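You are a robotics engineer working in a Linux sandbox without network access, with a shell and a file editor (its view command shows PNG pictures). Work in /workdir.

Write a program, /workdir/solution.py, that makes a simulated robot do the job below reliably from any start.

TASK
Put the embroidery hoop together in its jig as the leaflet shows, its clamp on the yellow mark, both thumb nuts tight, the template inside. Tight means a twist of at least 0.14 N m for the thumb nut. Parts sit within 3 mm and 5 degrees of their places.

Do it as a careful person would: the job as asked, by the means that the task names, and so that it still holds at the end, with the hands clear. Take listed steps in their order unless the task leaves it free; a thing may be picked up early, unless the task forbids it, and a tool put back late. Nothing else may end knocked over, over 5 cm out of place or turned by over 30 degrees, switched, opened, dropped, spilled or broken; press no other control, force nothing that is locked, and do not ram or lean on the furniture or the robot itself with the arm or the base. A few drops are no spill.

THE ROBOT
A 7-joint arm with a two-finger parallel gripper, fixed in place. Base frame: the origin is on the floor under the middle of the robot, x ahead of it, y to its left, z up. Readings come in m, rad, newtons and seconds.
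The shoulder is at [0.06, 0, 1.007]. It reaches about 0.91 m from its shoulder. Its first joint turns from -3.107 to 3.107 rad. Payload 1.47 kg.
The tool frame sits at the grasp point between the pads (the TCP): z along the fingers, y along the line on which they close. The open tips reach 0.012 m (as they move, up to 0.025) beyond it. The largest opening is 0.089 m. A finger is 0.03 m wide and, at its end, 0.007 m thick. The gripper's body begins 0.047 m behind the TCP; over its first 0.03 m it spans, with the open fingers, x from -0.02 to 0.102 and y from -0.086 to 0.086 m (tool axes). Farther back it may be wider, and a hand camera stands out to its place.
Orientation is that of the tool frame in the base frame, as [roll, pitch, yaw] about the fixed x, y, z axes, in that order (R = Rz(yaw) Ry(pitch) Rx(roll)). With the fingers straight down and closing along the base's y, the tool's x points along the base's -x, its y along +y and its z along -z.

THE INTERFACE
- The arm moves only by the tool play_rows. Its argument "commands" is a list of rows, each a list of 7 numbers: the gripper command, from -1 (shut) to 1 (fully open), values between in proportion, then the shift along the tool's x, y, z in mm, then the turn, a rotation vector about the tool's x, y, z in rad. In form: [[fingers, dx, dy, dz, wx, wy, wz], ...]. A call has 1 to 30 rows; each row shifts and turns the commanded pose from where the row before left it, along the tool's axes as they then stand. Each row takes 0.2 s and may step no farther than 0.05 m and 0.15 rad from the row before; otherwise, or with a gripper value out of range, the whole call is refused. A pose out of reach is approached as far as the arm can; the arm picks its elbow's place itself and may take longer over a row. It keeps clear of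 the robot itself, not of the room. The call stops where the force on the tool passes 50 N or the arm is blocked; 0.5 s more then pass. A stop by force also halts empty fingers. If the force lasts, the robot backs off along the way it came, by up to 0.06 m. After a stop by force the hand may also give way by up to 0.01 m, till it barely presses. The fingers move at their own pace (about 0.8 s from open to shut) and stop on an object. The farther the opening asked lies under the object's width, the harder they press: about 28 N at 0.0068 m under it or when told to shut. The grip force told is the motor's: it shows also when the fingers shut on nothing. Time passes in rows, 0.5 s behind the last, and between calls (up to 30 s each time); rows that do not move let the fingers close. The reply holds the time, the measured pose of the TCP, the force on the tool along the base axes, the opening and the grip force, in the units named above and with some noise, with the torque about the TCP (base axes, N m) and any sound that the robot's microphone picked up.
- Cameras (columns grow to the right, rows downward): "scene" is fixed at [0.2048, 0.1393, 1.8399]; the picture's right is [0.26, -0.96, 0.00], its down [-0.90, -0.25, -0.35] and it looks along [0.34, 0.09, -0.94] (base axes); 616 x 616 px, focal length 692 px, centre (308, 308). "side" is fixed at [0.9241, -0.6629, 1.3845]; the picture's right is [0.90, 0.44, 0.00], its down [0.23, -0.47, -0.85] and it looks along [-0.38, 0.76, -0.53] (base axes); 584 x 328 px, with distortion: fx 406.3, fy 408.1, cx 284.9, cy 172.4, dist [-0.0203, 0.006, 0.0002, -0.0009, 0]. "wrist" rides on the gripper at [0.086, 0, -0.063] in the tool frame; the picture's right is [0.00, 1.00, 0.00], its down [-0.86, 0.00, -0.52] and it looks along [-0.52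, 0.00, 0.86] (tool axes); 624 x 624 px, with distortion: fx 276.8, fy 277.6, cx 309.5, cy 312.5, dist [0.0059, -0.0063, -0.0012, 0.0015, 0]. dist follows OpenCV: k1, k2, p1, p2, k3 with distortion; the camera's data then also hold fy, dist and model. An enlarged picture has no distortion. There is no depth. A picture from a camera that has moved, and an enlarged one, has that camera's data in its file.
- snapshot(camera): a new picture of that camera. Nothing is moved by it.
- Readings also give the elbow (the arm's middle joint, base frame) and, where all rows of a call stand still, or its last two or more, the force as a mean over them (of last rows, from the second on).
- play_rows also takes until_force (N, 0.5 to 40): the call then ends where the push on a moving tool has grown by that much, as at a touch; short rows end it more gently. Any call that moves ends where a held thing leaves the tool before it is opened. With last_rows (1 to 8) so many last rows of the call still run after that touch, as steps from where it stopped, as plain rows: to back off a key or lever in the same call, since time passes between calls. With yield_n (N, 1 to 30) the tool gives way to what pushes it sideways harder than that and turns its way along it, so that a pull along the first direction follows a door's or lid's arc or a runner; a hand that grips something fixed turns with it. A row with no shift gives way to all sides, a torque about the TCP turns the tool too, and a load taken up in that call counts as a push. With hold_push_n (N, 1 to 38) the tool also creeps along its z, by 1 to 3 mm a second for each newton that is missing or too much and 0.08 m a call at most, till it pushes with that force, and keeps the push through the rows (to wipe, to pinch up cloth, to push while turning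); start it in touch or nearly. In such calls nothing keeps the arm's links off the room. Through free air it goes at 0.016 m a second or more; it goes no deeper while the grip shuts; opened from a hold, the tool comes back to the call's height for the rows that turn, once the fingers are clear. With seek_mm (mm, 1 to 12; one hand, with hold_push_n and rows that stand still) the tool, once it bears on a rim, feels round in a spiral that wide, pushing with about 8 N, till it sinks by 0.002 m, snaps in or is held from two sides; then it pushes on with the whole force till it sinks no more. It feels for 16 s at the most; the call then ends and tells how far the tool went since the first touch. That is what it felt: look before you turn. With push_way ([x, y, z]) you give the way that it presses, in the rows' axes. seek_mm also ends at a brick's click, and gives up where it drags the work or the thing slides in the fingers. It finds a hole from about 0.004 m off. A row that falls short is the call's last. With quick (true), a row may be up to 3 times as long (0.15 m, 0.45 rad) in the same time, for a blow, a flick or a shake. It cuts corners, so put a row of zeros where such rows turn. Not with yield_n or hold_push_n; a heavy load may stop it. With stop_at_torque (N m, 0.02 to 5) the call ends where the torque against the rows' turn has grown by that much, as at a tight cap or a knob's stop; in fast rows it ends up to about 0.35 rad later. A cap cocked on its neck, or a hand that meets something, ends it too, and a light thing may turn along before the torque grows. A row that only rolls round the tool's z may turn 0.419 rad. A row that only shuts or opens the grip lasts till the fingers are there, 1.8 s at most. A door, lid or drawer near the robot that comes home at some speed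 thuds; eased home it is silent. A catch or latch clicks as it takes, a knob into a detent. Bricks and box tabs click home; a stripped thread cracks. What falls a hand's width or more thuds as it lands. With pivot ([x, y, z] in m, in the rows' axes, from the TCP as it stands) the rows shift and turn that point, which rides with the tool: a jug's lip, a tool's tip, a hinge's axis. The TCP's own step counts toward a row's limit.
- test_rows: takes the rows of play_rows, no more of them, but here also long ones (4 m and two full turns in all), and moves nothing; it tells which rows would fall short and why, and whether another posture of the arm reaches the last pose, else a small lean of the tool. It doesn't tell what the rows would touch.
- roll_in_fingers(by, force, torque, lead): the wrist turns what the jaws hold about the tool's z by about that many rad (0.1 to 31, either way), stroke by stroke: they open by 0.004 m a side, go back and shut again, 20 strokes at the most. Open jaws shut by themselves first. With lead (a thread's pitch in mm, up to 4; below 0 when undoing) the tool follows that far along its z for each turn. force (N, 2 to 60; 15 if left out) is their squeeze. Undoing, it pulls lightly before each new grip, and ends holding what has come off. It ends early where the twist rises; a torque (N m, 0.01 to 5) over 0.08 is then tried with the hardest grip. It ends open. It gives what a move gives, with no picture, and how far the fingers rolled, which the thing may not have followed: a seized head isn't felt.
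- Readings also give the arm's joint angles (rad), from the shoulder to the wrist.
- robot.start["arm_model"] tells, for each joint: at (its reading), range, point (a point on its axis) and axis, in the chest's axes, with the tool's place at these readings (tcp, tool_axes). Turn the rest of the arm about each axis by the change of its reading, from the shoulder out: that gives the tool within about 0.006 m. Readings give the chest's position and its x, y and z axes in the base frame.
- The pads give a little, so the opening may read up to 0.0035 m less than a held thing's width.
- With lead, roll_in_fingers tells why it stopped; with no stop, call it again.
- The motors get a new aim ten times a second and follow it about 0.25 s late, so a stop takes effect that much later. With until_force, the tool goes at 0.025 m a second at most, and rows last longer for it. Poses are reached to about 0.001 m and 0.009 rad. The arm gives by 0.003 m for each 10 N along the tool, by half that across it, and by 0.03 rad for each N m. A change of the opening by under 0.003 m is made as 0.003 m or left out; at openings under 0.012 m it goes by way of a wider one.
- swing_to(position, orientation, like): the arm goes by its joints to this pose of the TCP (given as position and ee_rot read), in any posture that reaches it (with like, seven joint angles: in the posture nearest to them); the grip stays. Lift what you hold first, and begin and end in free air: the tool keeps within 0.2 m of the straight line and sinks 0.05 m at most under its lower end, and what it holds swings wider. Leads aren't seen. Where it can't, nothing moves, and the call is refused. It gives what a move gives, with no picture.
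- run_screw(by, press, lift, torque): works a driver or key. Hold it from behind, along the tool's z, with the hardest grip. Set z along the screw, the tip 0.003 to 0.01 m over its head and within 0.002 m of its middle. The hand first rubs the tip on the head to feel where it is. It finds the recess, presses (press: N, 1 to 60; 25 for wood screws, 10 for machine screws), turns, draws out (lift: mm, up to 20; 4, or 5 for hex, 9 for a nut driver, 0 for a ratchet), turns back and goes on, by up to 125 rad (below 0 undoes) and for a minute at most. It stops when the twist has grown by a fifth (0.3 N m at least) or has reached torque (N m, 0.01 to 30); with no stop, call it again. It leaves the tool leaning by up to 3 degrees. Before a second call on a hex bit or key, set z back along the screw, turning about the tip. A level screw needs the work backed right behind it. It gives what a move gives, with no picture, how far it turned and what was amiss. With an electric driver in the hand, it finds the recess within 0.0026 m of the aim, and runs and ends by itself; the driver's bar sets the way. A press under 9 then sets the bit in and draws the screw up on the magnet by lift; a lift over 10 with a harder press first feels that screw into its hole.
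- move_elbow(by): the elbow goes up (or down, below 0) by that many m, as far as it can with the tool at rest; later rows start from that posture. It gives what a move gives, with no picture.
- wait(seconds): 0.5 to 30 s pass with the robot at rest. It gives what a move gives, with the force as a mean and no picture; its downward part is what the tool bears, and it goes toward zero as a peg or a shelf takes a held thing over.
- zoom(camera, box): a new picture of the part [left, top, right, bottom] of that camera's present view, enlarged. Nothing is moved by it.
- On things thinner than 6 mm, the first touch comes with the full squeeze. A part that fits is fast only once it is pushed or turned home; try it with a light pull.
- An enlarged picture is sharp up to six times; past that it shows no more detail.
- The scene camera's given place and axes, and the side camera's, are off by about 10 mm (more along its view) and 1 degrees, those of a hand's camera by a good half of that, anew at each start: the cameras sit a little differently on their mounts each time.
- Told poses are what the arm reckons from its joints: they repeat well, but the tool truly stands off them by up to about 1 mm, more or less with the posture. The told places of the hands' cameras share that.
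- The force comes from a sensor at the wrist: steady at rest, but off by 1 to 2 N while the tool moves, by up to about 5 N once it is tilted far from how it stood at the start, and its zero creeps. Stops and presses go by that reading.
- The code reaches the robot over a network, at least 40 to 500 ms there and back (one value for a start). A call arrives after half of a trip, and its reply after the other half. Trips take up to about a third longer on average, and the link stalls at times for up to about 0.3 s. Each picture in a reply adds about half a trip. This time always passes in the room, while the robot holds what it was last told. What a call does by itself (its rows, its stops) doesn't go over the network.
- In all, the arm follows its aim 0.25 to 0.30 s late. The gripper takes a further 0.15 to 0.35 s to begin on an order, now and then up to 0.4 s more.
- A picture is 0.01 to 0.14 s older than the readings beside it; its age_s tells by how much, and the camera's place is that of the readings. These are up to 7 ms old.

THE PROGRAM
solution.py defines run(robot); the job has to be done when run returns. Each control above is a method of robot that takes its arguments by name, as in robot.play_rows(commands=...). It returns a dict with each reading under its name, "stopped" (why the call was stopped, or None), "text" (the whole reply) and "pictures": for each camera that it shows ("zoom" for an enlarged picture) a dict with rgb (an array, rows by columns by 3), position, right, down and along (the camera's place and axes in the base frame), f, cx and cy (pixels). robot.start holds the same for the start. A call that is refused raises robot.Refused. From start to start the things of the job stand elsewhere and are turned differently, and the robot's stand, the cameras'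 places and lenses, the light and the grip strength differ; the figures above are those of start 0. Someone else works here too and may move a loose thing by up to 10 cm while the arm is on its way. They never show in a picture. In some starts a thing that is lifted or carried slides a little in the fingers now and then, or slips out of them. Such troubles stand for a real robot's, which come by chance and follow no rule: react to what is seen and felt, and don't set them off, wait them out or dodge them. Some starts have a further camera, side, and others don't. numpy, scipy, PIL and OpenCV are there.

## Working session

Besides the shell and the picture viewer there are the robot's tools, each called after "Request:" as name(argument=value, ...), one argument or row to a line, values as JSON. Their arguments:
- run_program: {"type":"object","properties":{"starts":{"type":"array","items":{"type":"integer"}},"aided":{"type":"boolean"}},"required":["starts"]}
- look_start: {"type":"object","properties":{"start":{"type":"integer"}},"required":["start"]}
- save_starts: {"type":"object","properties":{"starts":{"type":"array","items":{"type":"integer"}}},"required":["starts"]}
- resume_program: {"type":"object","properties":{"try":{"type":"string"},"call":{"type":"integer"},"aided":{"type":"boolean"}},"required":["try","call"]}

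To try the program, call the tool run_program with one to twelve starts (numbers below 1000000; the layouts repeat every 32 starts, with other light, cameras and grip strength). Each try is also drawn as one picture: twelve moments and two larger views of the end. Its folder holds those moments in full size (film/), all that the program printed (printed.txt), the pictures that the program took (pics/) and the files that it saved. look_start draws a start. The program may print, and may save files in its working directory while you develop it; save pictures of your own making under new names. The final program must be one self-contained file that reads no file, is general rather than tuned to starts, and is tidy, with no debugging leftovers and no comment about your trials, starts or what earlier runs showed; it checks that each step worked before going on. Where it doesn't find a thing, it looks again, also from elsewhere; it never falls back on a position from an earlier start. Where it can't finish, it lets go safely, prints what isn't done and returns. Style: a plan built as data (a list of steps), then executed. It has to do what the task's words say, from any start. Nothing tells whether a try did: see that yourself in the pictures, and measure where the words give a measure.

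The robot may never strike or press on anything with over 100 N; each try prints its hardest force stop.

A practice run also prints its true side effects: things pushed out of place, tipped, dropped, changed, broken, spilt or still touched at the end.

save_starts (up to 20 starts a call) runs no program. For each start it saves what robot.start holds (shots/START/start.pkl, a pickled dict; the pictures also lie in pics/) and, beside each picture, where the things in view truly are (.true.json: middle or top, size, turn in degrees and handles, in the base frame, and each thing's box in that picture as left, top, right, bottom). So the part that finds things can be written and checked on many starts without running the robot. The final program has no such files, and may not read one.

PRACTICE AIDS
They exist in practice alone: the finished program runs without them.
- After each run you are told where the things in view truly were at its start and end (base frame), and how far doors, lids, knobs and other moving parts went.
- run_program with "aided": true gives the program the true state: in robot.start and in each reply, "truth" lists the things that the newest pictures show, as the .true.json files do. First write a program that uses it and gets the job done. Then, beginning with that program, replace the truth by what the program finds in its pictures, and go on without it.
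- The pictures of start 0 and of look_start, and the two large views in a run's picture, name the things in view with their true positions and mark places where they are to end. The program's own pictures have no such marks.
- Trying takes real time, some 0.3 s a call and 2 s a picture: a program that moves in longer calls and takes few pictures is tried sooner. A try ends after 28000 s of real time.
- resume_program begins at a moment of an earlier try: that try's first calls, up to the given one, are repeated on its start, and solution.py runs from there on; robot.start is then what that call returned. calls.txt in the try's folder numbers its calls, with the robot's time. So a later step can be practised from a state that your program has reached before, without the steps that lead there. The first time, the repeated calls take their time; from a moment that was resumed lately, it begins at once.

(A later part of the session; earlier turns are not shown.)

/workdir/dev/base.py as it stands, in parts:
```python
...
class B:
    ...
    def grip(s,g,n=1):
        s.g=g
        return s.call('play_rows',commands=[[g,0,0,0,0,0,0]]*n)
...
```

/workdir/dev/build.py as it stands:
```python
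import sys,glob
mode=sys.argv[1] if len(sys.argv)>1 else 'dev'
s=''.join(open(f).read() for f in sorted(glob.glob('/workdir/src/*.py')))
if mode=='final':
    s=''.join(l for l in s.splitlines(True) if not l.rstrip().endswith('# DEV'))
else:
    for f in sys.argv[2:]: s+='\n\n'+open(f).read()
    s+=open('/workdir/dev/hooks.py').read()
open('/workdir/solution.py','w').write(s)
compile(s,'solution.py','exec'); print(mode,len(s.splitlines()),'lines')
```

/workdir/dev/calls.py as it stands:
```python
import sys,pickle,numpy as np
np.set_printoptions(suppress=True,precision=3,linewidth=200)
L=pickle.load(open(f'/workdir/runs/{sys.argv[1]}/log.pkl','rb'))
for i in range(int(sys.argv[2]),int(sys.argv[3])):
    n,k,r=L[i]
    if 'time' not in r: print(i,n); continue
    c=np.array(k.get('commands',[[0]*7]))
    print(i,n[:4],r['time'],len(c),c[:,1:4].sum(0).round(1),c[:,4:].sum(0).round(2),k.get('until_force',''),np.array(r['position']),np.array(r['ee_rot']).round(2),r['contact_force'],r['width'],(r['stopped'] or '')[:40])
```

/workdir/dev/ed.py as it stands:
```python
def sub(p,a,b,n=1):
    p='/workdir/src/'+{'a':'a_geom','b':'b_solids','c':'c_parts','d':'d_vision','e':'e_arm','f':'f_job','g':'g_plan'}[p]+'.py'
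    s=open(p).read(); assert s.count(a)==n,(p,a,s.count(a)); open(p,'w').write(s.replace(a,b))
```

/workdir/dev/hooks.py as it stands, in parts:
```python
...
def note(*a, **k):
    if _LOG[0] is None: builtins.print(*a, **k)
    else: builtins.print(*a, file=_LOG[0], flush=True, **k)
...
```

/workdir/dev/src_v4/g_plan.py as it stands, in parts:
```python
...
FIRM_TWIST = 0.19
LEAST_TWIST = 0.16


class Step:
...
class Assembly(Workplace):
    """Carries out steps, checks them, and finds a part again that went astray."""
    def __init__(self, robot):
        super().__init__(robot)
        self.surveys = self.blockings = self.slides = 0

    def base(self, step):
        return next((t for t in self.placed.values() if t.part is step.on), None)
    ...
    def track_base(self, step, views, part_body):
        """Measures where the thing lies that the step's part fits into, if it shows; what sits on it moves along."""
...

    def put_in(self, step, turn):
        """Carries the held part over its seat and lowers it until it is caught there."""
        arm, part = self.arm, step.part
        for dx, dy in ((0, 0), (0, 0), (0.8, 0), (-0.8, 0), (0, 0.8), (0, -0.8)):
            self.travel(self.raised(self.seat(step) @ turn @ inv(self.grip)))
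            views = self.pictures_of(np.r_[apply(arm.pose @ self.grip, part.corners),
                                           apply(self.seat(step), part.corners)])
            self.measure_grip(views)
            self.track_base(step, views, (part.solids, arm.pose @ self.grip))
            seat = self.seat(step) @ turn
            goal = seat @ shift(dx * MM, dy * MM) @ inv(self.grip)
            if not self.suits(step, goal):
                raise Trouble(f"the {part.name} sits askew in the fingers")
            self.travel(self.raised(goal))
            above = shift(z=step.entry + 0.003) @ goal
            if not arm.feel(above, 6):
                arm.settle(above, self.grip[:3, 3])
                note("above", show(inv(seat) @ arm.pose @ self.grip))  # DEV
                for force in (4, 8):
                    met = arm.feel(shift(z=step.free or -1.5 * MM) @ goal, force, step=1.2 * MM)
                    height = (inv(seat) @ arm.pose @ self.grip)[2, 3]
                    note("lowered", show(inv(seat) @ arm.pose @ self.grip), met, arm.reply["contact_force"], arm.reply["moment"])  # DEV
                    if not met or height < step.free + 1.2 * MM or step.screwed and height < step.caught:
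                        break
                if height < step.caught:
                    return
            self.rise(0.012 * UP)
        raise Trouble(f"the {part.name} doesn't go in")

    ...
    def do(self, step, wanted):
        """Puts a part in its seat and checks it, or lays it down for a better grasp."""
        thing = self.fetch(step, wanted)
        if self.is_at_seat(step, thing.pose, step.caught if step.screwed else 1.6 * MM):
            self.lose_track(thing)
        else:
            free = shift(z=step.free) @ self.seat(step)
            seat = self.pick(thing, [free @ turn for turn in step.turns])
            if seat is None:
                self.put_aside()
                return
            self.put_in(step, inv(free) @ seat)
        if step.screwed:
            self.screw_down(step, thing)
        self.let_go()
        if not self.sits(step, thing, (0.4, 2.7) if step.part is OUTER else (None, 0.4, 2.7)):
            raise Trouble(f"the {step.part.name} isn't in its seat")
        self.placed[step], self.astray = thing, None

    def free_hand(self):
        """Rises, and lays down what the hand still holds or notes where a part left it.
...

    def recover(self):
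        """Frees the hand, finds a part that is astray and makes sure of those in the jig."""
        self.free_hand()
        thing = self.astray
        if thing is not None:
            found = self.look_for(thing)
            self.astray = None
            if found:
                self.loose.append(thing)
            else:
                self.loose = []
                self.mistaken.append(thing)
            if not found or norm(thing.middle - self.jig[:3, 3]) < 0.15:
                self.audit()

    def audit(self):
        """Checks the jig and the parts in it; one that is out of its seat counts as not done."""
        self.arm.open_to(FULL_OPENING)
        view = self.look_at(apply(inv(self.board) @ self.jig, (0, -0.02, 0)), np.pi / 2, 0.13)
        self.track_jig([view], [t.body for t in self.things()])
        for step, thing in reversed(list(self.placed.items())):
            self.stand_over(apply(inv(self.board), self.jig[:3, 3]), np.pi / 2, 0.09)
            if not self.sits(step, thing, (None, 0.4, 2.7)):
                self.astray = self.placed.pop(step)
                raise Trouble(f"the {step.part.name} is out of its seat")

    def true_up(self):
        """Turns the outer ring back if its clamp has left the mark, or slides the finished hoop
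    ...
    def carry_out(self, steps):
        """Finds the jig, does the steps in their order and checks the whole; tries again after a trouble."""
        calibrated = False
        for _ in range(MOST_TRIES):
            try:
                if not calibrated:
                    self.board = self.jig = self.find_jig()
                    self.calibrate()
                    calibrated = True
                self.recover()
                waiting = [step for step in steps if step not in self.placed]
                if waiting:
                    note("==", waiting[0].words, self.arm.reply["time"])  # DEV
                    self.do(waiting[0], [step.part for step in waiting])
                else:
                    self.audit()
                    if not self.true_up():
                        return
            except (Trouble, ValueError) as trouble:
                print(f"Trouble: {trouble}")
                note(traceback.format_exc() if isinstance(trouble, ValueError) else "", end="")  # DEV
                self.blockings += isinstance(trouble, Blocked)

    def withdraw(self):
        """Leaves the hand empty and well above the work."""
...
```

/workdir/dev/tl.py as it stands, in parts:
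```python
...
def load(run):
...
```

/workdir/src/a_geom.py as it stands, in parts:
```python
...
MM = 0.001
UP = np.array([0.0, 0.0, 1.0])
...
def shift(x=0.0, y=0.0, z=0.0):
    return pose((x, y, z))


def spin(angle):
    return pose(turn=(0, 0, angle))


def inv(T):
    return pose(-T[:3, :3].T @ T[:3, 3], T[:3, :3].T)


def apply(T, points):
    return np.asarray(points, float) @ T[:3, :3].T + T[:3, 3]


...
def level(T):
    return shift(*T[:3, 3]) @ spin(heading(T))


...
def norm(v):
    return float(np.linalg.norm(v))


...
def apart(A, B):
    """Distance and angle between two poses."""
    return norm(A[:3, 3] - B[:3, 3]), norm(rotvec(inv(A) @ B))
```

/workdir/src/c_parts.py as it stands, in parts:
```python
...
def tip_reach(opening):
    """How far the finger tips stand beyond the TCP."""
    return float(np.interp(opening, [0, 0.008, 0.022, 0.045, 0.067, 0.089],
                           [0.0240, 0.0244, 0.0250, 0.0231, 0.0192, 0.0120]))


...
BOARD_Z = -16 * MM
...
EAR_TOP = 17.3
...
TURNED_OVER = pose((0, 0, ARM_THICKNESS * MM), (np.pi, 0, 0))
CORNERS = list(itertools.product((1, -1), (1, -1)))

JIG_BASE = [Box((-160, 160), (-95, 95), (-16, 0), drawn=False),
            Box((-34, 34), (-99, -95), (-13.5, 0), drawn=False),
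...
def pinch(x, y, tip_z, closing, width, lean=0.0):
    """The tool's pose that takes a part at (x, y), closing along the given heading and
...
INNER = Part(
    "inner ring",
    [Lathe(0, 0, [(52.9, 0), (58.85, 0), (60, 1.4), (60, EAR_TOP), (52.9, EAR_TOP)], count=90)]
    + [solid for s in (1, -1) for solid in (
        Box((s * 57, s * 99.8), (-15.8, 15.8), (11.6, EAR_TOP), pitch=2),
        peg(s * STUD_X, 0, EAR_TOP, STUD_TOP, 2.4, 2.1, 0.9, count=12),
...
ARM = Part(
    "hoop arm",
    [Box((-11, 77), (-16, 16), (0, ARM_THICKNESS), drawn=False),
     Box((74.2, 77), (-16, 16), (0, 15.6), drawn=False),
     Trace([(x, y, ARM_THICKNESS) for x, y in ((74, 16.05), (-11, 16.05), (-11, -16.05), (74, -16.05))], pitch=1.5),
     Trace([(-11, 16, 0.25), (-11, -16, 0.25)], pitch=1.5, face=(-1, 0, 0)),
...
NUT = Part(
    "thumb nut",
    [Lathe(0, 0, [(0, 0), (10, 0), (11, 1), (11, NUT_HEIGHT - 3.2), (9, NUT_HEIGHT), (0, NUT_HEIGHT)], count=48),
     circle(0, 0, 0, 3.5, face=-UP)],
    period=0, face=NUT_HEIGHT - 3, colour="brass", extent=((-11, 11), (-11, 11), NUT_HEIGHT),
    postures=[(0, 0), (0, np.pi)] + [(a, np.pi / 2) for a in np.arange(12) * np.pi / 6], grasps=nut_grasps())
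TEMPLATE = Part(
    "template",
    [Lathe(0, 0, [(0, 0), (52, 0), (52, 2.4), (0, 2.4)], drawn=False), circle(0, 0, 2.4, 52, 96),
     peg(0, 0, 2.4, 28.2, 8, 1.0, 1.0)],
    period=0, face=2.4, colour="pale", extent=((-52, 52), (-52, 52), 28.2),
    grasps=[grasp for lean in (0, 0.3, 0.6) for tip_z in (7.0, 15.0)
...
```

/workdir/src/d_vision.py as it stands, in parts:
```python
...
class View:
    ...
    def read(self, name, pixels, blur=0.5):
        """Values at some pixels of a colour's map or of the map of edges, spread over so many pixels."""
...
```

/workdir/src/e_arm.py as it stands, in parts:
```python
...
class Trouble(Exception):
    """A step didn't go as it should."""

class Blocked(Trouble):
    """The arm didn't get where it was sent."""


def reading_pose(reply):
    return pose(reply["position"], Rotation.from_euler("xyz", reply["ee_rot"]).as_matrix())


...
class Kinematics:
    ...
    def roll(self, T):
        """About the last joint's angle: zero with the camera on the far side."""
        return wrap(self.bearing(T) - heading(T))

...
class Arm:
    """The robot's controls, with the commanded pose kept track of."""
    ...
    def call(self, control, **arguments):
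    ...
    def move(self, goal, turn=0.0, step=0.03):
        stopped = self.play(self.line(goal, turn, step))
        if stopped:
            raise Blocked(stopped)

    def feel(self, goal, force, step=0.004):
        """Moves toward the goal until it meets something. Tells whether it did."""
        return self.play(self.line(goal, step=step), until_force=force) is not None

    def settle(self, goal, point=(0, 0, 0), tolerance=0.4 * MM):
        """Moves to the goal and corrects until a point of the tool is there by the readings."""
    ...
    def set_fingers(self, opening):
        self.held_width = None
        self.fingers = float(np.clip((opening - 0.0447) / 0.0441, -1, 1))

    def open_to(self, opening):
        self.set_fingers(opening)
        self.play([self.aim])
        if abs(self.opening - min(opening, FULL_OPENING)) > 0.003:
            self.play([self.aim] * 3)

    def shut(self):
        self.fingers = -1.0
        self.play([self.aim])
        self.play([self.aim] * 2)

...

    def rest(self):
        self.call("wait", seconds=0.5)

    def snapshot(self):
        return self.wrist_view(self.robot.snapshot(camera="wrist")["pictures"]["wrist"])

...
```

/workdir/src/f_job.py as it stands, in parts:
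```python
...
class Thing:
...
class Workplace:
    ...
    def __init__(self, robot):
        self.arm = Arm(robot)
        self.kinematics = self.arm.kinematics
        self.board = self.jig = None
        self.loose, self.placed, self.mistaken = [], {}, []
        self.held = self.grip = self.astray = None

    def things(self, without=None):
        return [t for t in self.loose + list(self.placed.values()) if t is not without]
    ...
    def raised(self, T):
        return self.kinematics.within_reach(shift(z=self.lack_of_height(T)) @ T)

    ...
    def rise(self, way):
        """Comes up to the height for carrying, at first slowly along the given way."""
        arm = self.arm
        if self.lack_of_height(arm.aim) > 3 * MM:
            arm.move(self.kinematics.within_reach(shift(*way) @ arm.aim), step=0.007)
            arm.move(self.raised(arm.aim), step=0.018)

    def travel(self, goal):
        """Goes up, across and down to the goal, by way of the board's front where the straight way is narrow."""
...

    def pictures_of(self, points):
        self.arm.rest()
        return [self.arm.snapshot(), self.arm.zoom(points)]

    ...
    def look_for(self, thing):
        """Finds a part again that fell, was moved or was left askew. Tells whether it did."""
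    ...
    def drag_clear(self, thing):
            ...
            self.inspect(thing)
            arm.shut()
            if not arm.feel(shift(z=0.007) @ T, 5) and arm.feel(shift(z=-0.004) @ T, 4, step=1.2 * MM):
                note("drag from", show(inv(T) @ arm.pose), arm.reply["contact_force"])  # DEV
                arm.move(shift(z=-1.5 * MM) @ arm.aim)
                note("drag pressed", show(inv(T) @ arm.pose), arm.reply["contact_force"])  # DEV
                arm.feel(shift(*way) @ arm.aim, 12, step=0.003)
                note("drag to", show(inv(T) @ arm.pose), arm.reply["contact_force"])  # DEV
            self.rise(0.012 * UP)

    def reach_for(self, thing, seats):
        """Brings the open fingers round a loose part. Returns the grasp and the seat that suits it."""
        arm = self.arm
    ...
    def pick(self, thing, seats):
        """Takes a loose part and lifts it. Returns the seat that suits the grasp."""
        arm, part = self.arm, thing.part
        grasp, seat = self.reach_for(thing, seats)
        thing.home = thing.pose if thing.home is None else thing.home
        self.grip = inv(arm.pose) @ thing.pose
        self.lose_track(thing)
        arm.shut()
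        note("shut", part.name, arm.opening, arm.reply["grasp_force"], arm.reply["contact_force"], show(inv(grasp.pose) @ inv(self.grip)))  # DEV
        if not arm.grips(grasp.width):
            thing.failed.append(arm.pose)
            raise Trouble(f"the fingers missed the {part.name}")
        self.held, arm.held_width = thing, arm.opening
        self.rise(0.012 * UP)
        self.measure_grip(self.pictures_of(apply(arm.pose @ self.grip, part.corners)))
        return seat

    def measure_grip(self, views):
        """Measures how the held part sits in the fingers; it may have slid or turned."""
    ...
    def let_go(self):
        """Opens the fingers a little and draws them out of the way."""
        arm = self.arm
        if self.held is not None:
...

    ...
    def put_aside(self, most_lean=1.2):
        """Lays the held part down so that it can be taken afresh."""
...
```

```bash
cd /workdir; cat > /tmp/e.py <<'EOF'
exec(open('/workdir/dev/ed.py').read())
sub('e','''class Blocked(Trouble):
    """The arm didn't get where it was sent."""
''','''class Blocked(Trouble):
    """The arm didn't get where it was sent."""


class Unseated(Trouble):
    """A part didn't go into its seat, or isn't there."""
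''')
sub('e','''    def rest(self):
        self.call("wait", seconds=0.5)
''','''    def rest(self):
        """Stands still for a moment. Returns the load that the tool bears."""
        self.call("wait", seconds=0.5)
        return -self.reply["contact_force"][2]
''')
sub('f','''        self.held = self.grip = self.astray = None
''','''        self.held = self.grip = self.astray = None
        self.tare = 0.0
''')
sub('f','''    def pictures_of(self, points):
        self.arm.rest()
''','''    def pictures_of(self, points):
        self.tare = self.arm.rest()
''')
sub('f','''"""Takes a loose part and lifts it. Returns the seat that suits the grasp."""''','''"""Takes hold of a loose part. Returns the seat that suits the grasp."""''')
sub('f','''        self.held, arm.held_width = thing, arm.opening
        self.rise(0.012 * UP)
        self.measure_grip(self.pictures_of(apply(arm.pose @ self.grip, part.corners)))
        return seat
''','''        self.held, arm.held_width = thing, arm.opening
        return seat
''')
sub('g','''LEAST_TWIST = 0.16
''','''LEAST_TWIST = 0.16
HOOP_LOAD = 1.7
''')
sub('g','''        self.surveys = self.blockings = self.slides = 0
''','''        self.surveys = self.blockings = self.slides = 0
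        self.unseated = False
''')
sub('g','''    def put_in(self, step, turn):
        """Carries the held part over its seat and lowers it until it is caught there."""
        arm, part = self.arm, step.part
        for dx, dy in ((0, 0), (0, 0), (0.8, 0), (-0.8, 0), (0, 0.8), (0, -0.8)):
            self.travel(self.raised(self.seat(step) @ turn @ inv(self.grip)))
            views = self.pictures_of(np.r_[apply(arm.pose @ self.grip, part.corners),
                                           apply(self.seat(step), part.corners)])
            self.measure_grip(views)
            self.track_base(step, views, (part.solids, arm.pose @ self.grip))
            seat = self.seat(step) @ turn
''','''    def lift(self, step):
        """Lifts the held part, but leaves it where it is if the hoop hangs on it, as on a nut that has caught
        its thread. Tells whether it was lifted."""
        arm, start = self.arm, self.arm.aim
        if step.on is INNER and apart(arm.pose @ self.grip, self.seat(step))[0] < 0.02:
            arm.move(shift(z=0.006) @ start, step=0.003)
            note("weighed", round(arm.rest() - self.tare, 2))  # DEV
            if arm.rest() > self.tare + HOOP_LOAD:
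                arm.move(start, step=0.003)
                self.let_go()
                return False
        self.rise(0.012 * UP)
        return True

    def take_aim(self, step, turn):
        """Brings the held part over its seat and measures both. An arm would hide its ear from there,
        so the ear is looked at first from farther back."""
        arm, part = self.arm, step.part
        over = self.seat(step) @ turn @ inv(self.grip)
        if part is ARM:
            self.travel(self.raised(shift(*level(over)[:3, 0] * (self.grip[0, 3] - 0.06)) @ over))
            views = self.pictures_of(apply(self.seat(step), ROUND_EAR))
            self.track_base(step, views, (part.solids, arm.pose @ self.grip))
        self.travel(self.raised(self.seat(step) @ turn @ inv(self.grip)))
        views = self.pictures_of(apply(arm.pose @ self.grip, part.corners) if part is ARM else
                                 np.r_[apply(arm.pose @ self.grip, part.corners), apply(self.seat(step), part.corners)])
        self.measure_grip(views)
        if part is not ARM:
            self.track_base(step, views, (part.solids, arm.pose @ self.grip))

    def put_in(self, step, turn):
        """Carries the held part over its seat and lowers it until it is caught there."""
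        arm, part = self.arm, step.part
        for dx, dy in ((0, 0), (0, 0), (0.8, 0), (-0.8, 0), (0, 0.8), (0, -0.8)):
            self.take_aim(step, turn)
            seat = self.seat(step) @ turn
''')
sub('g','''        views = self.pictures_of(apply(arm.pose @ self.grip, part.corners) if part is ARM else
                                 np.r_[apply(arm.pose @ self.grip, part.corners), apply(self.seat(step), part.corners)])
''','''        views = self.pictures_of(np.r_[apply(arm.pose @ self.grip, part.corners), apply(self.seat(step), part.corners)])
''')
sub('g','''                    return
            self.rise(0.012 * UP)
        raise Trouble(f"the {part.name} doesn't go in")
''','''                    return
            if not self.lift(step):
                return
        raise Unseated(f"the {part.name} doesn't go in")
''')
sub('g','''            if seat is None:
                self.put_aside()
                return
            self.put_in(step, inv(free) @ seat)
''','''            if self.lift(step):
                self.measure_grip(self.pictures_of(apply(self.arm.pose @ self.grip, step.part.corners)))
                if seat is None:
                    self.put_aside()
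                    return
                self.put_in(step, inv(free) @ seat)
''')
sub('g','''raise Trouble(f"the {step.part.name} isn't in its seat")''','''raise Unseated(f"the {step.part.name} isn't in its seat")''')
sub('g','''raise Trouble(f"the {step.part.name} is out of its seat")''','''raise Unseated(f"the {step.part.name} is out of its seat")''')
sub('g','''    def recover(self):
        """Frees the hand, finds a part that is astray and makes sure of those in the jig."""
        self.free_hand()
        thing = self.astray
        if thing is not None:
            found = self.look_for(thing)
            self.astray = None
            if found:
                self.loose.append(thing)
            else:
                self.loose = []
                self.mistaken.append(thing)
            if not found or norm(thing.middle - self.jig[:3, 3]) < 0.15:
                self.audit()
''','''    def square_ears(self):
        """Shuts the fingers once over each ear's proper place, just above the pins beside it,
        so that an ear which rides on one of them drops back between them."""
        arm = self.arm
        for end in (1, -1):
            goals = [self.jig @ pinch(end * 84, 0, EAR_TOP + 1.5, s * np.pi / 2, 32) for s in (1, -1)]
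            goal = min(goals, key=lambda T: abs(self.kinematics.roll(T)))
            self.travel(self.raised(goal))
            arm.open_to(0.046)
            if not arm.feel(goal, 5):
                arm.settle(goal, (0, 0, tip_reach(0.032)))
                arm.shut()
                note("squared", end, arm.opening, arm.reply["contact_force"])  # DEV
            self.let_go()

    def recover(self):
        """Frees the hand and finds a part that is astray. Tells whether there was one."""
        self.free_hand()
        thing, unseated, self.unseated = self.astray, self.unseated, False
        if thing is None:
            return False
        if unseated and any(t.part is INNER for t in [thing, *self.placed.values()]):
            self.square_ears()
        found = self.look_for(thing)
        self.astray = None
        if found:
            self.loose.append(thing)
        else:
            self.loose = []
            self.mistaken.append(thing)
        return True
''')
sub('g','''        """Finds the jig, does the steps in their order and checks the whole; tries again after a trouble."""
''','''        """Finds the jig and does the steps in their order; tries again after a trouble.
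        What is in the jig is checked anew after a part went astray, before a nut goes on, and at the end."""
''')
sub('g','''                self.recover()
                waiting = [step for step in steps if step not in self.placed]
                if waiting:
                    note("==", waiting[0].words, self.arm.reply["time"])  # DEV
                    self.do(waiting[0], [step.part for step in waiting])
                else:
                    self.audit()
                    if not self.true_up():
                        return
''','''                waiting = [step for step in steps if step not in self.placed]
                if self.recover() or not waiting or waiting[0].screwed:
                    self.audit()
                if waiting:
                    note("==", waiting[0].words, self.arm.reply["time"])  # DEV
                    self.do(waiting[0], [step.part for step in waiting])
                elif not self.true_up():
                    return
''')
sub('g','''                self.blockings += isinstance(trouble, Blocked)
''','''                self.blockings += isinstance(trouble, Blocked)
                self.unseated = isinstance(trouble, Unseated)
''')
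sub('c','''CORNERS = list(itertools.product((1, -1), (1, -1)))
''','''CORNERS = list(itertools.product((1, -1), (1, -1)))
ROUND_EAR = np.array([(28 * s, 24 * t, 0) for s, t in CORNERS]) * MM
''')
EOF
python /tmp/e.py
cat > dev/resume67.py <<'EOF'
# ---- practice only: go on from a moment of try 023_start67 (both arms on, ring tipped)
import pickle as _p
MODE = open("/workdir/dev/mode.txt").read().split()
_init0 = Assembly.__init__
def _init(self, robot):
    first = dict(_p.load(open("/workdir/runs/023_start67/log.pkl", "rb"))[0][2])
    first["pictures"] = {k: dict(p, rgb=cv2.imdecode(p["rgb"], 1)) for k, p in first["pictures"].items()}
    now, robot.start = robot.start, first
    _init0(self, robot)
    self.board, self.arm.mount, self.arm.gains = _p.load(open("/workdir/runs/023_start67/cal2.pkl", "rb"))
    self.jig = self.board
    self.arm.reply = now; self.arm.aim = self.arm.pose; self.arm.set_fingers(self.arm.opening)
    self.find_jig = lambda: self.jig
    self.calibrate = lambda: None
    J = self.jig
    ring = J @ shift(1.5 * MM, -1.4 * MM) @ spin(np.radians(-1.4))
    for s, T in zip(STEPS, (J @ shift(0.5 * MM, -0.7 * MM), ring, ring @ STEPS[2].seat, ring @ STEPS[3].seat)):
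        self.placed[s] = Thing(s.part, T)
    self.loose = [Thing(NUT, J @ shift(0.0857, -0.2118, BOARD_Z)), Thing(NUT, J @ shift(-0.0475, -0.25, BOARD_Z)), Thing(TEMPLATE, J @ shift(-0.295, 0.035, BOARD_Z))]
    if "noaudit" in MODE:
        def once():
            del self.audit
        self.audit = once
Assembly.__init__ = _init
STEPS = plan()
def plan(): return STEPS[:int(MODE[0])]
_call0 = Arm.call
def _call(self, control, **a):
    if self.reply["time"] > 1100: raise RuntimeError("time cap")
    return _call0(self, control, **a)
Arm.call = _call
EOF
echo "4" > dev/mode.txt; python dev/build.py dev dev/resume67.py; sed -n 180,192p runs/023_start67/calls.txt | cut -c1-150; python dev/calls.py 023_start67 180 190 | cut -c1-150
```

```text
dev 2132 lines
180 255.2 s play_rows
181 257.8 s play_rows
182 259.4 s play_rows
183 261.0 s play_rows
184 262.4 s play_rows
185 263.5 s wait
186 263.6 s snapshot
187 263.7 s zoom
188 269.7 s play_rows
189 270.4 s play_rows
190 271.7 s play_rows
191 272.7 s wait
192 272.8 s snapshot
180 play 255.2 16 [-0.  -0.  16.5] [0. 0. 0.] 4 [ 0.555 -0.098  0.803] [3.13 0.   1.57] [-0.3, 0.2, 1.3] 0.0317 stopped in row 11: the force on the to
181 play 257.8 10 [-0.  -0.   8.6] [0. 0. 0.] 8 [ 0.555 -0.097  0.796] [ 3.14 -0.    1.57] [-0.6, 1.4, 4.0] 0.0317 
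182 play 259.4 1 [0. 0. 0.] [0. 0. 0.]  [ 0.555 -0.097  0.796] [ 3.14 -0.01  1.57] [-0.1, 0.2, -0.2] 0.0407 
183 play 261.0 5 [ -0.   0. -20.] [0. 0. 0.]  [ 0.555 -0.098  0.815] [ 3.13 -0.    1.57] [0.0, 0.3, -0.7] 0.0407 
184 play 262.4 4 [  0.    0.1 -21.1] [0. 0. 0.]  [ 0.555 -0.098  0.835] [ 3.13 -0.01  1.57] [-0.2, 0.3, -0.7] 0.0407 
185 wait 263.5 1 [0 0 0] [0 0 0]  [ 0.555 -0.098  0.835] [ 3.13 -0.01  1.57] [0.0, 0.2, -0.7] 0.0407 
186 snapshot
187 zoom
188 play 269.7 21 [-193.8   88.6   -0.1] [ 0.   -0.01  2.62]  [ 0.345 -0.296  0.834] [-3.14 -0.   -1.05] [-0.3, 0.4, -0.5] 0.0407 
189 play 270.4 1 [0.  0.  2.5] [ 0.  0. -0.]  [ 0.345 -0.296  0.832] [-3.14 -0.   -1.04] [0.0, 0.5, -0.4] 0.0407 
```

```bash
cd /workdir && cat dev/mode.txt && cat dev/resume67.py && wc -l src/*.py solution.py
```

```text
4
# ---- practice only: go on from a moment of try 023_start67 (both arms on, ring tipped)
import pickle as _p
MODE = open("/workdir/dev/mode.txt").read().split()
_init0 = Assembly.__init__
def _init(self, robot):
    first = dict(_p.load(open("/workdir/runs/023_start67/log.pkl", "rb"))[0][2])
    first["pictures"] = {k: dict(p, rgb=cv2.imdecode(p["rgb"], 1)) for k, p in first["pictures"].items()}
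    now, robot.start = robot.start, first
    _init0(self, robot)
    self.board, self.arm.mount, self.arm.gains = _p.load(open("/workdir/runs/023_start67/cal2.pkl", "rb"))
    self.jig = self.board
    self.arm.reply = now; self.arm.aim = self.arm.pose; self.arm.set_fingers(self.arm.opening)
    self.find_jig = lambda: self.jig
    self.calibrate = lambda: None
    J = self.jig
    ring = J @ shift(1.5 * MM, -1.4 * MM) @ spin(np.radians(-1.4))
    for s, T in zip(STEPS, (J @ shift(0.5 * MM, -0.7 * MM), ring, ring @ STEPS[2].seat, ring @ STEPS[3].seat)):
        self.placed[s] = Thing(s.part, T)
    self.loose = [Thing(NUT, J @ shift(0.0857, -0.2118, BOARD_Z)), Thing(NUT, J @ shift(-0.0475, -0.25, BOARD_Z)), Thing(TEMPLATE, J @ shift(-0.295, 0.035, BOARD_Z))]
    if "noaudit" in MODE:
        def once():
            del self.audit
        self.audit = once
Assembly.__init__ = _init
STEPS = plan()
def plan(): return STEPS[:int(MODE[0])]
_call0 = Arm.call
def _call(self, control, **a):
    if self.reply["time"] > 1100: raise RuntimeError("time cap")
    return _call0(self, control, **a)
Arm.call = _call
    83 src/a_geom.py
   189 src/b_solids.py
   236 src/c_parts.py
   389 src/d_vision.py
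   252 src/e_arm.py
   496 src/f_job.py
   380 src/g_plan.py
  2132 solution.py
  4157 total
```

```bash
cd /workdir && cat src/g_plan.py
```

```text
# ---------------------------------------------------------------- the job

MOST_TRIES = 36
MOST_SLIDES = 4
FIRM_TWIST = 0.19
LEAST_TWIST = 0.16
HOOP_LOAD = 1.7


class Step:
    """One part to put in. seat: its place in the jig's frame; on: the part that it fits into (None: the jig);
    play: how far it can lie aside there. Heights above the seat: where it first meets that (entry), below which
    that guides it (caught) and where it is let go (free). All in mm. screwed: whether it is then turned tight."""

    def __init__(self, words, part, seat, on, play, entry, caught, free=0.0, screwed=False):
        self.words, self.part, self.seat, self.on, self.screwed = words, part, seat, on, screwed
        self.play, self.entry, self.caught, self.free = play * MM, entry * MM, caught * MM, free * MM
        self.turns = [spin(a) for a in np.arange(0, 6.2, part.period or np.pi / 6)]

    def error(self, seat, T):
        """A pose of the part as seen from a seat, without a turn that makes no difference."""
        error = inv(seat) @ T
        period = self.part.period
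        return error @ spin(-(round(heading(error) / period) * period if period else heading(error)))


class Assembly(Workplace):
    """Carries out steps, checks them, and finds a part again that went astray."""

    def __init__(self, robot):
        super().__init__(robot)
        self.surveys = self.blockings = self.slides = 0
        self.unseated = False

    def base(self, step):
        return next((t for t in self.placed.values() if t.part is step.on), None)

    def seat(self, step):
        """The step's seat, by where the thing that it fits into was last seen."""
        base = self.base(step)
        if base is None:
            return self.jig @ step.seat
        return (pose(base.pose[:3, 3], self.jig[:3, :3]) if base.part is OUTER else base.pose) @ step.seat

    def is_at_seat(self, step, T, height):
        """Whether a pose is that of the step's seat, or at most so much higher."""
        error = step.error(self.seat(step), T)
        x, y, z = error[:3, 3]
        askew = 6 if step.part is not OUTER else 30 if step in self.placed else 3
        return (np.hypot(x, y) < step.play + 1.2 * MM and -2 * MM < z < height
                and tilt(error) < max(0.02, 1.3 * MM / step.part.radius) and abs(heading(error)) < np.radians(askew))

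    def track_base(self, step, views, part_body):
        """Measures where the thing lies that the step's part fits into, if it shows; what sits on it moves along."""
        base = self.base(step)
        if base is None:
            self.track_jig(views, [t.body for t in self.things() if t.part is not step.part] + [part_body])
            return
        T, quality = locate(views, base.part, [base.pose], region((0.004, 0.004, 0), (0, 0, 0.02)),
                            (2 * MM, 0.05 * MM, 0.0005, 0.01), self.bodies(base) + [part_body])
        note("base", round(quality, 2), show(inv(self.jig) @ T), draw("base", views, [(base.part.solids, T), part_body], self.bodies(base)))  # DEV
        if quality < 0.25:
            return
        moved = slide_between(base.pose, T)
        for other, thing in self.placed.items():
            if thing is base or other.on is base.part is INNER:
                thing.pose = moved @ thing.pose

    def lift(self, step):
        """Lifts the held part, but leaves it where it is if the hoop hangs on it, as on a nut that has caught
        its thread. Tells whether it was lifted."""
        arm, start = self.arm, self.arm.aim
        if step.on is INNER and apart(arm.pose @ self.grip, self.seat(step))[0] < 0.02:
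            arm.move(shift(z=0.006) @ start, step=0.003)
            note("weighed", round(arm.rest() - self.tare, 2))  # DEV
            if arm.rest() > self.tare + HOOP_LOAD:
                arm.move(start, step=0.003)
                self.let_go()
                return False
        self.rise(0.012 * UP)
        return True

    def take_aim(self, step, turn):
        """Brings the held part over its seat and measures both. An arm would hide its ear from there,
        so the ear is looked at first from farther back."""
        arm, part = self.arm, step.part
        over = self.seat(step) @ turn @ inv(self.grip)
        if part is ARM:
            self.travel(self.raised(shift(*level(over)[:3, 0] * (self.grip[0, 3] - 0.06)) @ over))
            views = self.pictures_of(apply(self.seat(step), ROUND_EAR))
            self.track_base(step, views, (part.solids, arm.pose @ self.grip))
        self.travel(self.raised(self.seat(step) @ turn @ inv(self.grip)))
        views = self.pictures_of(np.r_[apply(arm.pose @ self.grip, part.corners), apply(self.seat(step), part.corners)])
        self.measure_grip(views)
        if part is not ARM:
            self.track_base(step, views, (part.solids, arm.pose @ self.grip))

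    def put_in(self, step, turn):
        """Carries the held part over its seat and lowers it until it is caught there."""
        arm, part = self.arm, step.part
        for dx, dy in ((0, 0), (0, 0), (0.8, 0), (-0.8, 0), (0, 0.8), (0, -0.8)):
            self.take_aim(step, turn)
            seat = self.seat(step) @ turn
            goal = seat @ shift(dx * MM, dy * MM) @ inv(self.grip)
            if not self.suits(step, goal):
                raise Trouble(f"the {part.name} sits askew in the fingers")
            self.travel(self.raised(goal))
            above = shift(z=step.entry + 0.003) @ goal
            if not arm.feel(above, 6):
                arm.settle(above, self.grip[:3, 3])
                note("above", show(inv(seat) @ arm.pose @ self.grip))  # DEV
                for force in (4, 8):
                    met = arm.feel(shift(z=step.free or -1.5 * MM) @ goal, force, step=1.2 * MM)
                    height = (inv(seat) @ arm.pose @ self.grip)[2, 3]
                    note("lowered", show(inv(seat) @ arm.pose @ self.grip), met, arm.reply["contact_force"], arm.reply["moment"])  # DEV
                    if not met or height < step.free + 1.2 * MM or step.screwed and height < step.caught:
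                        break
                if height < step.caught:
                    return
            if not self.lift(step):
                return
        raise Unseated(f"the {part.name} doesn't go in")

    def suits(self, step, goal):
        """Whether the hand can take that pose at the seat, as the part now sits in the fingers."""
        fingers = apply(shift(z=step.free) @ goal, finger_points(self.arm.opening))
        return (self.kinematics.solve(goal, 0.5) is not None and gaps(fingers, self.obstacles()).min() > -1.5 * MM
                and self.room([goal], hand_points(self.arm.opening)) > 3 * MM
                and not (step.screwed and np.pi - tilt(goal) > 0.07))

    def over_stud(self, step):
        """The hand's pose round a nut on its stud, closing along the jig."""
        tips = apply(self.jig @ step.seat, (0, 0, 6.5 * MM))
        return downward(tips, heading(self.jig) + np.pi / 2) @ shift(z=-tip_reach(0.022))

    def screw_down(self, step, nut):
        """Turns a nut down its stud until the twist is met twice. The fingers are centred on the stud's
        proper place before each run and at the end, which also brings the hoop back to the jig's middle."""
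        arm, goal = self.arm, self.over_stud(step)
        if self.held is None:
            self.travel(self.raised(goal))
            arm.open_to(0.036)
            if arm.feel(goal, 6):
                raise Trouble("the fingers don't get round the thumb nut")
        else:
            nut.pose, self.held = arm.pose @ self.grip, None
            arm.screw(3.0, FIRM_TWIST)
        turned, stops = 0.0, 0
        for _ in range(12):
            arm.move(goal, arm.turn_to(goal), step=0.006)
            arm.settle(goal, (0, 0, tip_reach(0.022)))
            if stops == 2:
                arm.shut()
                return
            if turned > 70:
                break
            rolled, tight = arm.screw(2.0 if stops else 13.0, FIRM_TWIST if turned < 45 else LEAST_TWIST)
            turned, stops = turned + rolled, stops + 1 if tight else 0
        raise Trouble("the thumb nut doesn't get tight")

    def sits(self, step, thing, directions):
        """Looks whether a part is in its seat, in doubt from further sides (None: from where the hand is)."""
        part = step.part
        for direction in directions:
            if direction is not None:
                self.stand_over(apply(inv(self.board) @ self.seat(step), part.middle * [1, 1, 0]), direction, 0.07)
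            views = self.pictures_of(apply(self.seat(step), part.corners))
            self.track_base(step, views, (part.solids, self.seat(step)))
            seat, others = self.seat(step), self.bodies(thing)
            flat = locate(views, part, [seat], region((0.003, 0.003, 0), (0, 0, 0.1 * bool(part.period))), FLAT, others)
            T, quality = likeliest([flat, fit(views, part, flat[0], LEANING, 2 * MM, others)], 0.08)
            note("check", part.name, round(quality, 2), show(inv(seat) @ T), "middle off", ((apply(inv(self.jig @ step.seat) @ T, part.middle) - part.middle) / MM)[:2].round(1), draw("check", views, [(part.solids, T)], others))  # DEV
            if quality > FAIR_MATCH and self.is_at_seat(step, T, 1.6 * MM):
                thing.pose = slide_between(seat, T) @ seat
                return True
        return False

    def fetch(self, step, wanted):
        """The loose part for a step that lies nearest its seat; the board is surveyed if none is known."""
        if not any(t.part is step.part for t in self.loose):
            self.survey(wanted, (0.0, 0.9, -0.9)[self.surveys % 3], 0.02 * (self.surveys % 2 and self.surveys > 1))
            self.surveys += 1
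        things = [t for t in self.loose if t.part is step.part]
        if not things:
            raise Trouble(f"no {step.part.name} is in sight")
        return min(things, key=lambda t: norm(t.middle - apply(self.seat(step), step.part.middle)))

    def do(self, step, wanted):
        """Puts a part in its seat and checks it, or lays it down for a better grasp."""
        thing = self.fetch(step, wanted)
        if self.is_at_seat(step, thing.pose, step.caught if step.screwed else 1.6 * MM):
            self.lose_track(thing)
        else:
            free = shift(z=step.free) @ self.seat(step)
            seat = self.pick(thing, [free @ turn for turn in step.turns])
            if self.lift(step):
                self.measure_grip(self.pictures_of(apply(self.arm.pose @ self.grip, step.part.corners)))
                if seat is None:
                    self.put_aside()
                    return
                self.put_in(step, inv(free) @ seat)
        if step.screwed:
            self.screw_down(step, thing)
        self.let_go()
        if not self.sits(step, thing, (0.4, 2.7) if step.part is OUTER else (None, 0.4, 2.7)):
            raise Unseated(f"the {step.part.name} isn't in its seat")
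        self.placed[step], self.astray = thing, None

    def free_hand(self):
        """Rises, and lays down what the hand still holds or notes where a part left it.
        An arm that was blocked, or whose wrist has turned over, takes up its usual posture again."""
        arm = self.arm
        if self.held is not None:
            arm.held_width = None
            arm.shut()
        if self.held is not None and arm.opening > MM:
            arm.held_width = arm.opening
            self.rise(0.012 * UP)
        elif self.held is not None or self.lack_of_height(arm.aim) > 3 * MM:
            self.let_go()
        tangled = self.blockings > 1 or arm.reply["joint angles"][WRIST_BEND] < 0
        if tangled:
            self.blockings = 0
            with contextlib.suppress(Blocked):
                arm.move(self.kinematics.within_reach(shift(z=0.12) @ self.raised(arm.aim)))
            arm.swing(self.lookout(self.kinematics.bearing(self.board)))
        if self.held is not None:
            self.put_aside(0.2 if tangled else 1.2)

    def square_ears(self):
        """Shuts the fingers once over each ear's proper place, just above the pins beside it,
        so that an ear which rides on one of them drops back between them."""
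        arm = self.arm
        for end in (1, -1):
            goals = [self.jig @ pinch(end * 84, 0, EAR_TOP + 1.5, s * np.pi / 2, 32) for s in (1, -1)]
            goal = min(goals, key=lambda T: abs(self.kinematics.roll(T)))
            self.travel(self.raised(goal))
            arm.open_to(0.046)
            if not arm.feel(goal, 5):
                arm.settle(goal, (0, 0, tip_reach(0.032)))
                arm.shut()
                note("squared", end, arm.opening, arm.reply["contact_force"])  # DEV
            self.let_go()

    def recover(self):
        """Frees the hand and finds a part that is astray. Tells whether there was one."""
        self.free_hand()
        thing, unseated, self.unseated = self.astray, self.unseated, False
        if thing is None:
            return False
        if unseated and any(t.part is INNER for t in [thing, *self.placed.values()]):
            self.square_ears()
        found = self.look_for(thing)
        self.astray = None
        if found:
            self.loose.append(thing)
        else:
            self.loose = []
            self.mistaken.append(thing)
        return True

    def audit(self):
        """Checks the jig and the parts in it; one that is out of its seat counts as not done."""
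        self.arm.open_to(FULL_OPENING)
        view = self.look_at(apply(inv(self.board) @ self.jig, (0, -0.02, 0)), np.pi / 2, 0.13)
        self.track_jig([view], [t.body for t in self.things()])
        for step, thing in reversed(list(self.placed.items())):
            self.stand_over(apply(inv(self.board), self.jig[:3, 3]), np.pi / 2, 0.09)
            if not self.sits(step, thing, (None, 0.4, 2.7)):
                self.astray = self.placed.pop(step)
                raise Unseated(f"the {step.part.name} is out of its seat")

    def true_up(self):
        """Turns the outer ring back if its clamp has left the mark, or slides the finished hoop
        by its inner ring if that brings its parts nearer their places. Tells whether it did."""
        rings = {thing.part: thing for thing in self.placed.values()}
        here = np.array([thing.middle for thing in self.placed.values()])
        there = np.array([apply(self.jig @ step.seat, step.part.middle) for step in self.placed])
        levers = (here - here.mean(0)) * [1, 1, 0]
        angle = np.cross(levers, there - here)[:, 2].sum() / (levers ** 2).sum()
        slide = shift(*there.mean(0)[:2]) @ spin(angle) @ shift(*-here.mean(0)[:2])
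        before, after = (np.linalg.norm((points - there)[:, :2], axis=1).max() for points in (here, apply(slide, here)))
        note("true up", round(before / MM, 1), round(after / MM, 1), show(inv(self.jig) @ slide @ self.jig), show(inv(self.jig) @ rings[OUTER].pose))  # DEV
        if self.slides == MOST_SLIDES:
            return False
        if abs(heading(inv(self.jig) @ rings[OUTER].pose)) > np.radians(3):
            self.slide_ring(rings[OUTER], CLAMP_GRASPS, slide_between(rings[OUTER].pose, self.jig), [rings[OUTER]])
        elif before > max(2 * MM, after + 0.6 * MM):
            self.slide_ring(rings[INNER], INNER.grasps, slide, self.placed.values())
        else:
            return False
        return True

    def slide_ring(self, ring, grasps, slide, moving):
        """Takes a ring where it lies in the jig and slides it, and with it the given things."""
        arm = self.arm
        self.slides += 1
        grasp, T, _ = self.choose(ring, [ring.pose], grasps)
        if grasp is None:
            return
        self.travel(self.raised(T @ grasp.pose))
        arm.open_to(grasp.opening)
        if not arm.feel(T @ grasp.pose, 5):
            arm.settle(T @ grasp.pose, (0, 0, tip_reach(grasp.width)))
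            arm.shut()
            seen, quality = fit(self.pictures_of(ring.corners), ring.part, T, FLAT, 3 * MM, self.bodies(ring))
            note("slide", ring.part.name, arm.opening, arm.reply["contact_force"], round(quality, 2), show(inv(T) @ seen))  # DEV
            start = slide_between(T, seen) @ T if quality > FAIR_MATCH else T
            hand, rows = inv(start) @ arm.pose, 1 + int(abs(heading(slide)) / 0.04)
            if not arm.play([between(start, slide @ T, (k + 1) / rows) @ hand for k in range(rows)]):
                arm.settle(slide @ T @ hand, inv(hand)[:3, 3], 0.25 * MM)
                for thing in moving:
                    thing.pose = slide @ thing.pose
        self.let_go()

    def is_done(self, step):
        """Whether the step's part was last seen within 3 mm and 5 degrees of its place in the jig."""
        if step not in self.placed:
            return False
        error, middle = step.error(self.jig @ step.seat, self.placed[step].pose), step.part.middle
        return norm(apply(error, middle) - middle) < 3 * MM and abs(heading(error)) < np.radians(5)

    def carry_out(self, steps):
        """Finds the jig and does the steps in their order; tries again after a trouble.
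        What is in the jig is checked anew after a part went astray, before a nut goes on, and at the end."""
        calibrated = False
        for _ in range(MOST_TRIES):
            try:
                if not calibrated:
                    self.board = self.jig = self.find_jig()
                    self.calibrate()
                    calibrated = True
                waiting = [step for step in steps if step not in self.placed]
                if self.recover() or not waiting or waiting[0].screwed:
                    self.audit()
                if waiting:
                    note("==", waiting[0].words, self.arm.reply["time"])  # DEV
                    self.do(waiting[0], [step.part for step in waiting])
                elif not self.true_up():
                    return
            except (Trouble, ValueError) as trouble:
                print(f"Trouble: {trouble}")
                note(traceback.format_exc() if isinstance(trouble, ValueError) else "", end="")  # DEV
                self.blockings += isinstance(trouble, Blocked)
                self.unseated = isinstance(trouble, Unseated)

    def withdraw(self):
        """Leaves the hand empty and well above the work."""
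        for move in (self.free_hand, lambda: self.travel(self.lookout(self.kinematics.bearing(self.jig)))):
            try:
                move()
            except Trouble as trouble:
                print(f"Trouble: {trouble}")


def plan():
    """The leaflet's steps."""
    on_ear = [spin(turn) @ shift(STUD_X * MM, 0, EAR_TOP * MM) for turn in (0, np.pi)]
    on_arm = [seat @ shift(z=ARM_THICKNESS * MM) for seat in on_ear]
    return [
        Step("the outer ring in the jig, its clamp on the yellow mark", OUTER, shift(), None, 3.5, entry=10, caught=5),
        Step("the inner ring in the outer ring", INNER, shift(), OUTER, 0.8, entry=11, caught=9, free=6.5),
        Step("the right arm on its ear", ARM, on_ear[0], INNER, 0.7, entry=12, caught=3),
        Step("the left arm on its ear", ARM, on_ear[1], INNER, 0.7, entry=12, caught=3),
        Step("the right thumb nut, tight", NUT, on_arm[0], INNER, 0.3, entry=9.5, caught=7.3, screwed=True),
        Step("the left thumb nut, tight", NUT, on_arm[1], INNER, 0.3, entry=9.5, caught=7.3, screwed=True),
        Step("the template inside the hoop", TEMPLATE, shift(), INNER, 1.0, entry=17.5, caught=4),
    ]


def run(robot):
    job, steps = Assembly(robot), plan()
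    job.carry_out(steps)
    if job.jig is not None:
        job.withdraw()
    for step in steps:
        if not job.is_done(step):
            print(f"Not done: {step.words}")
```

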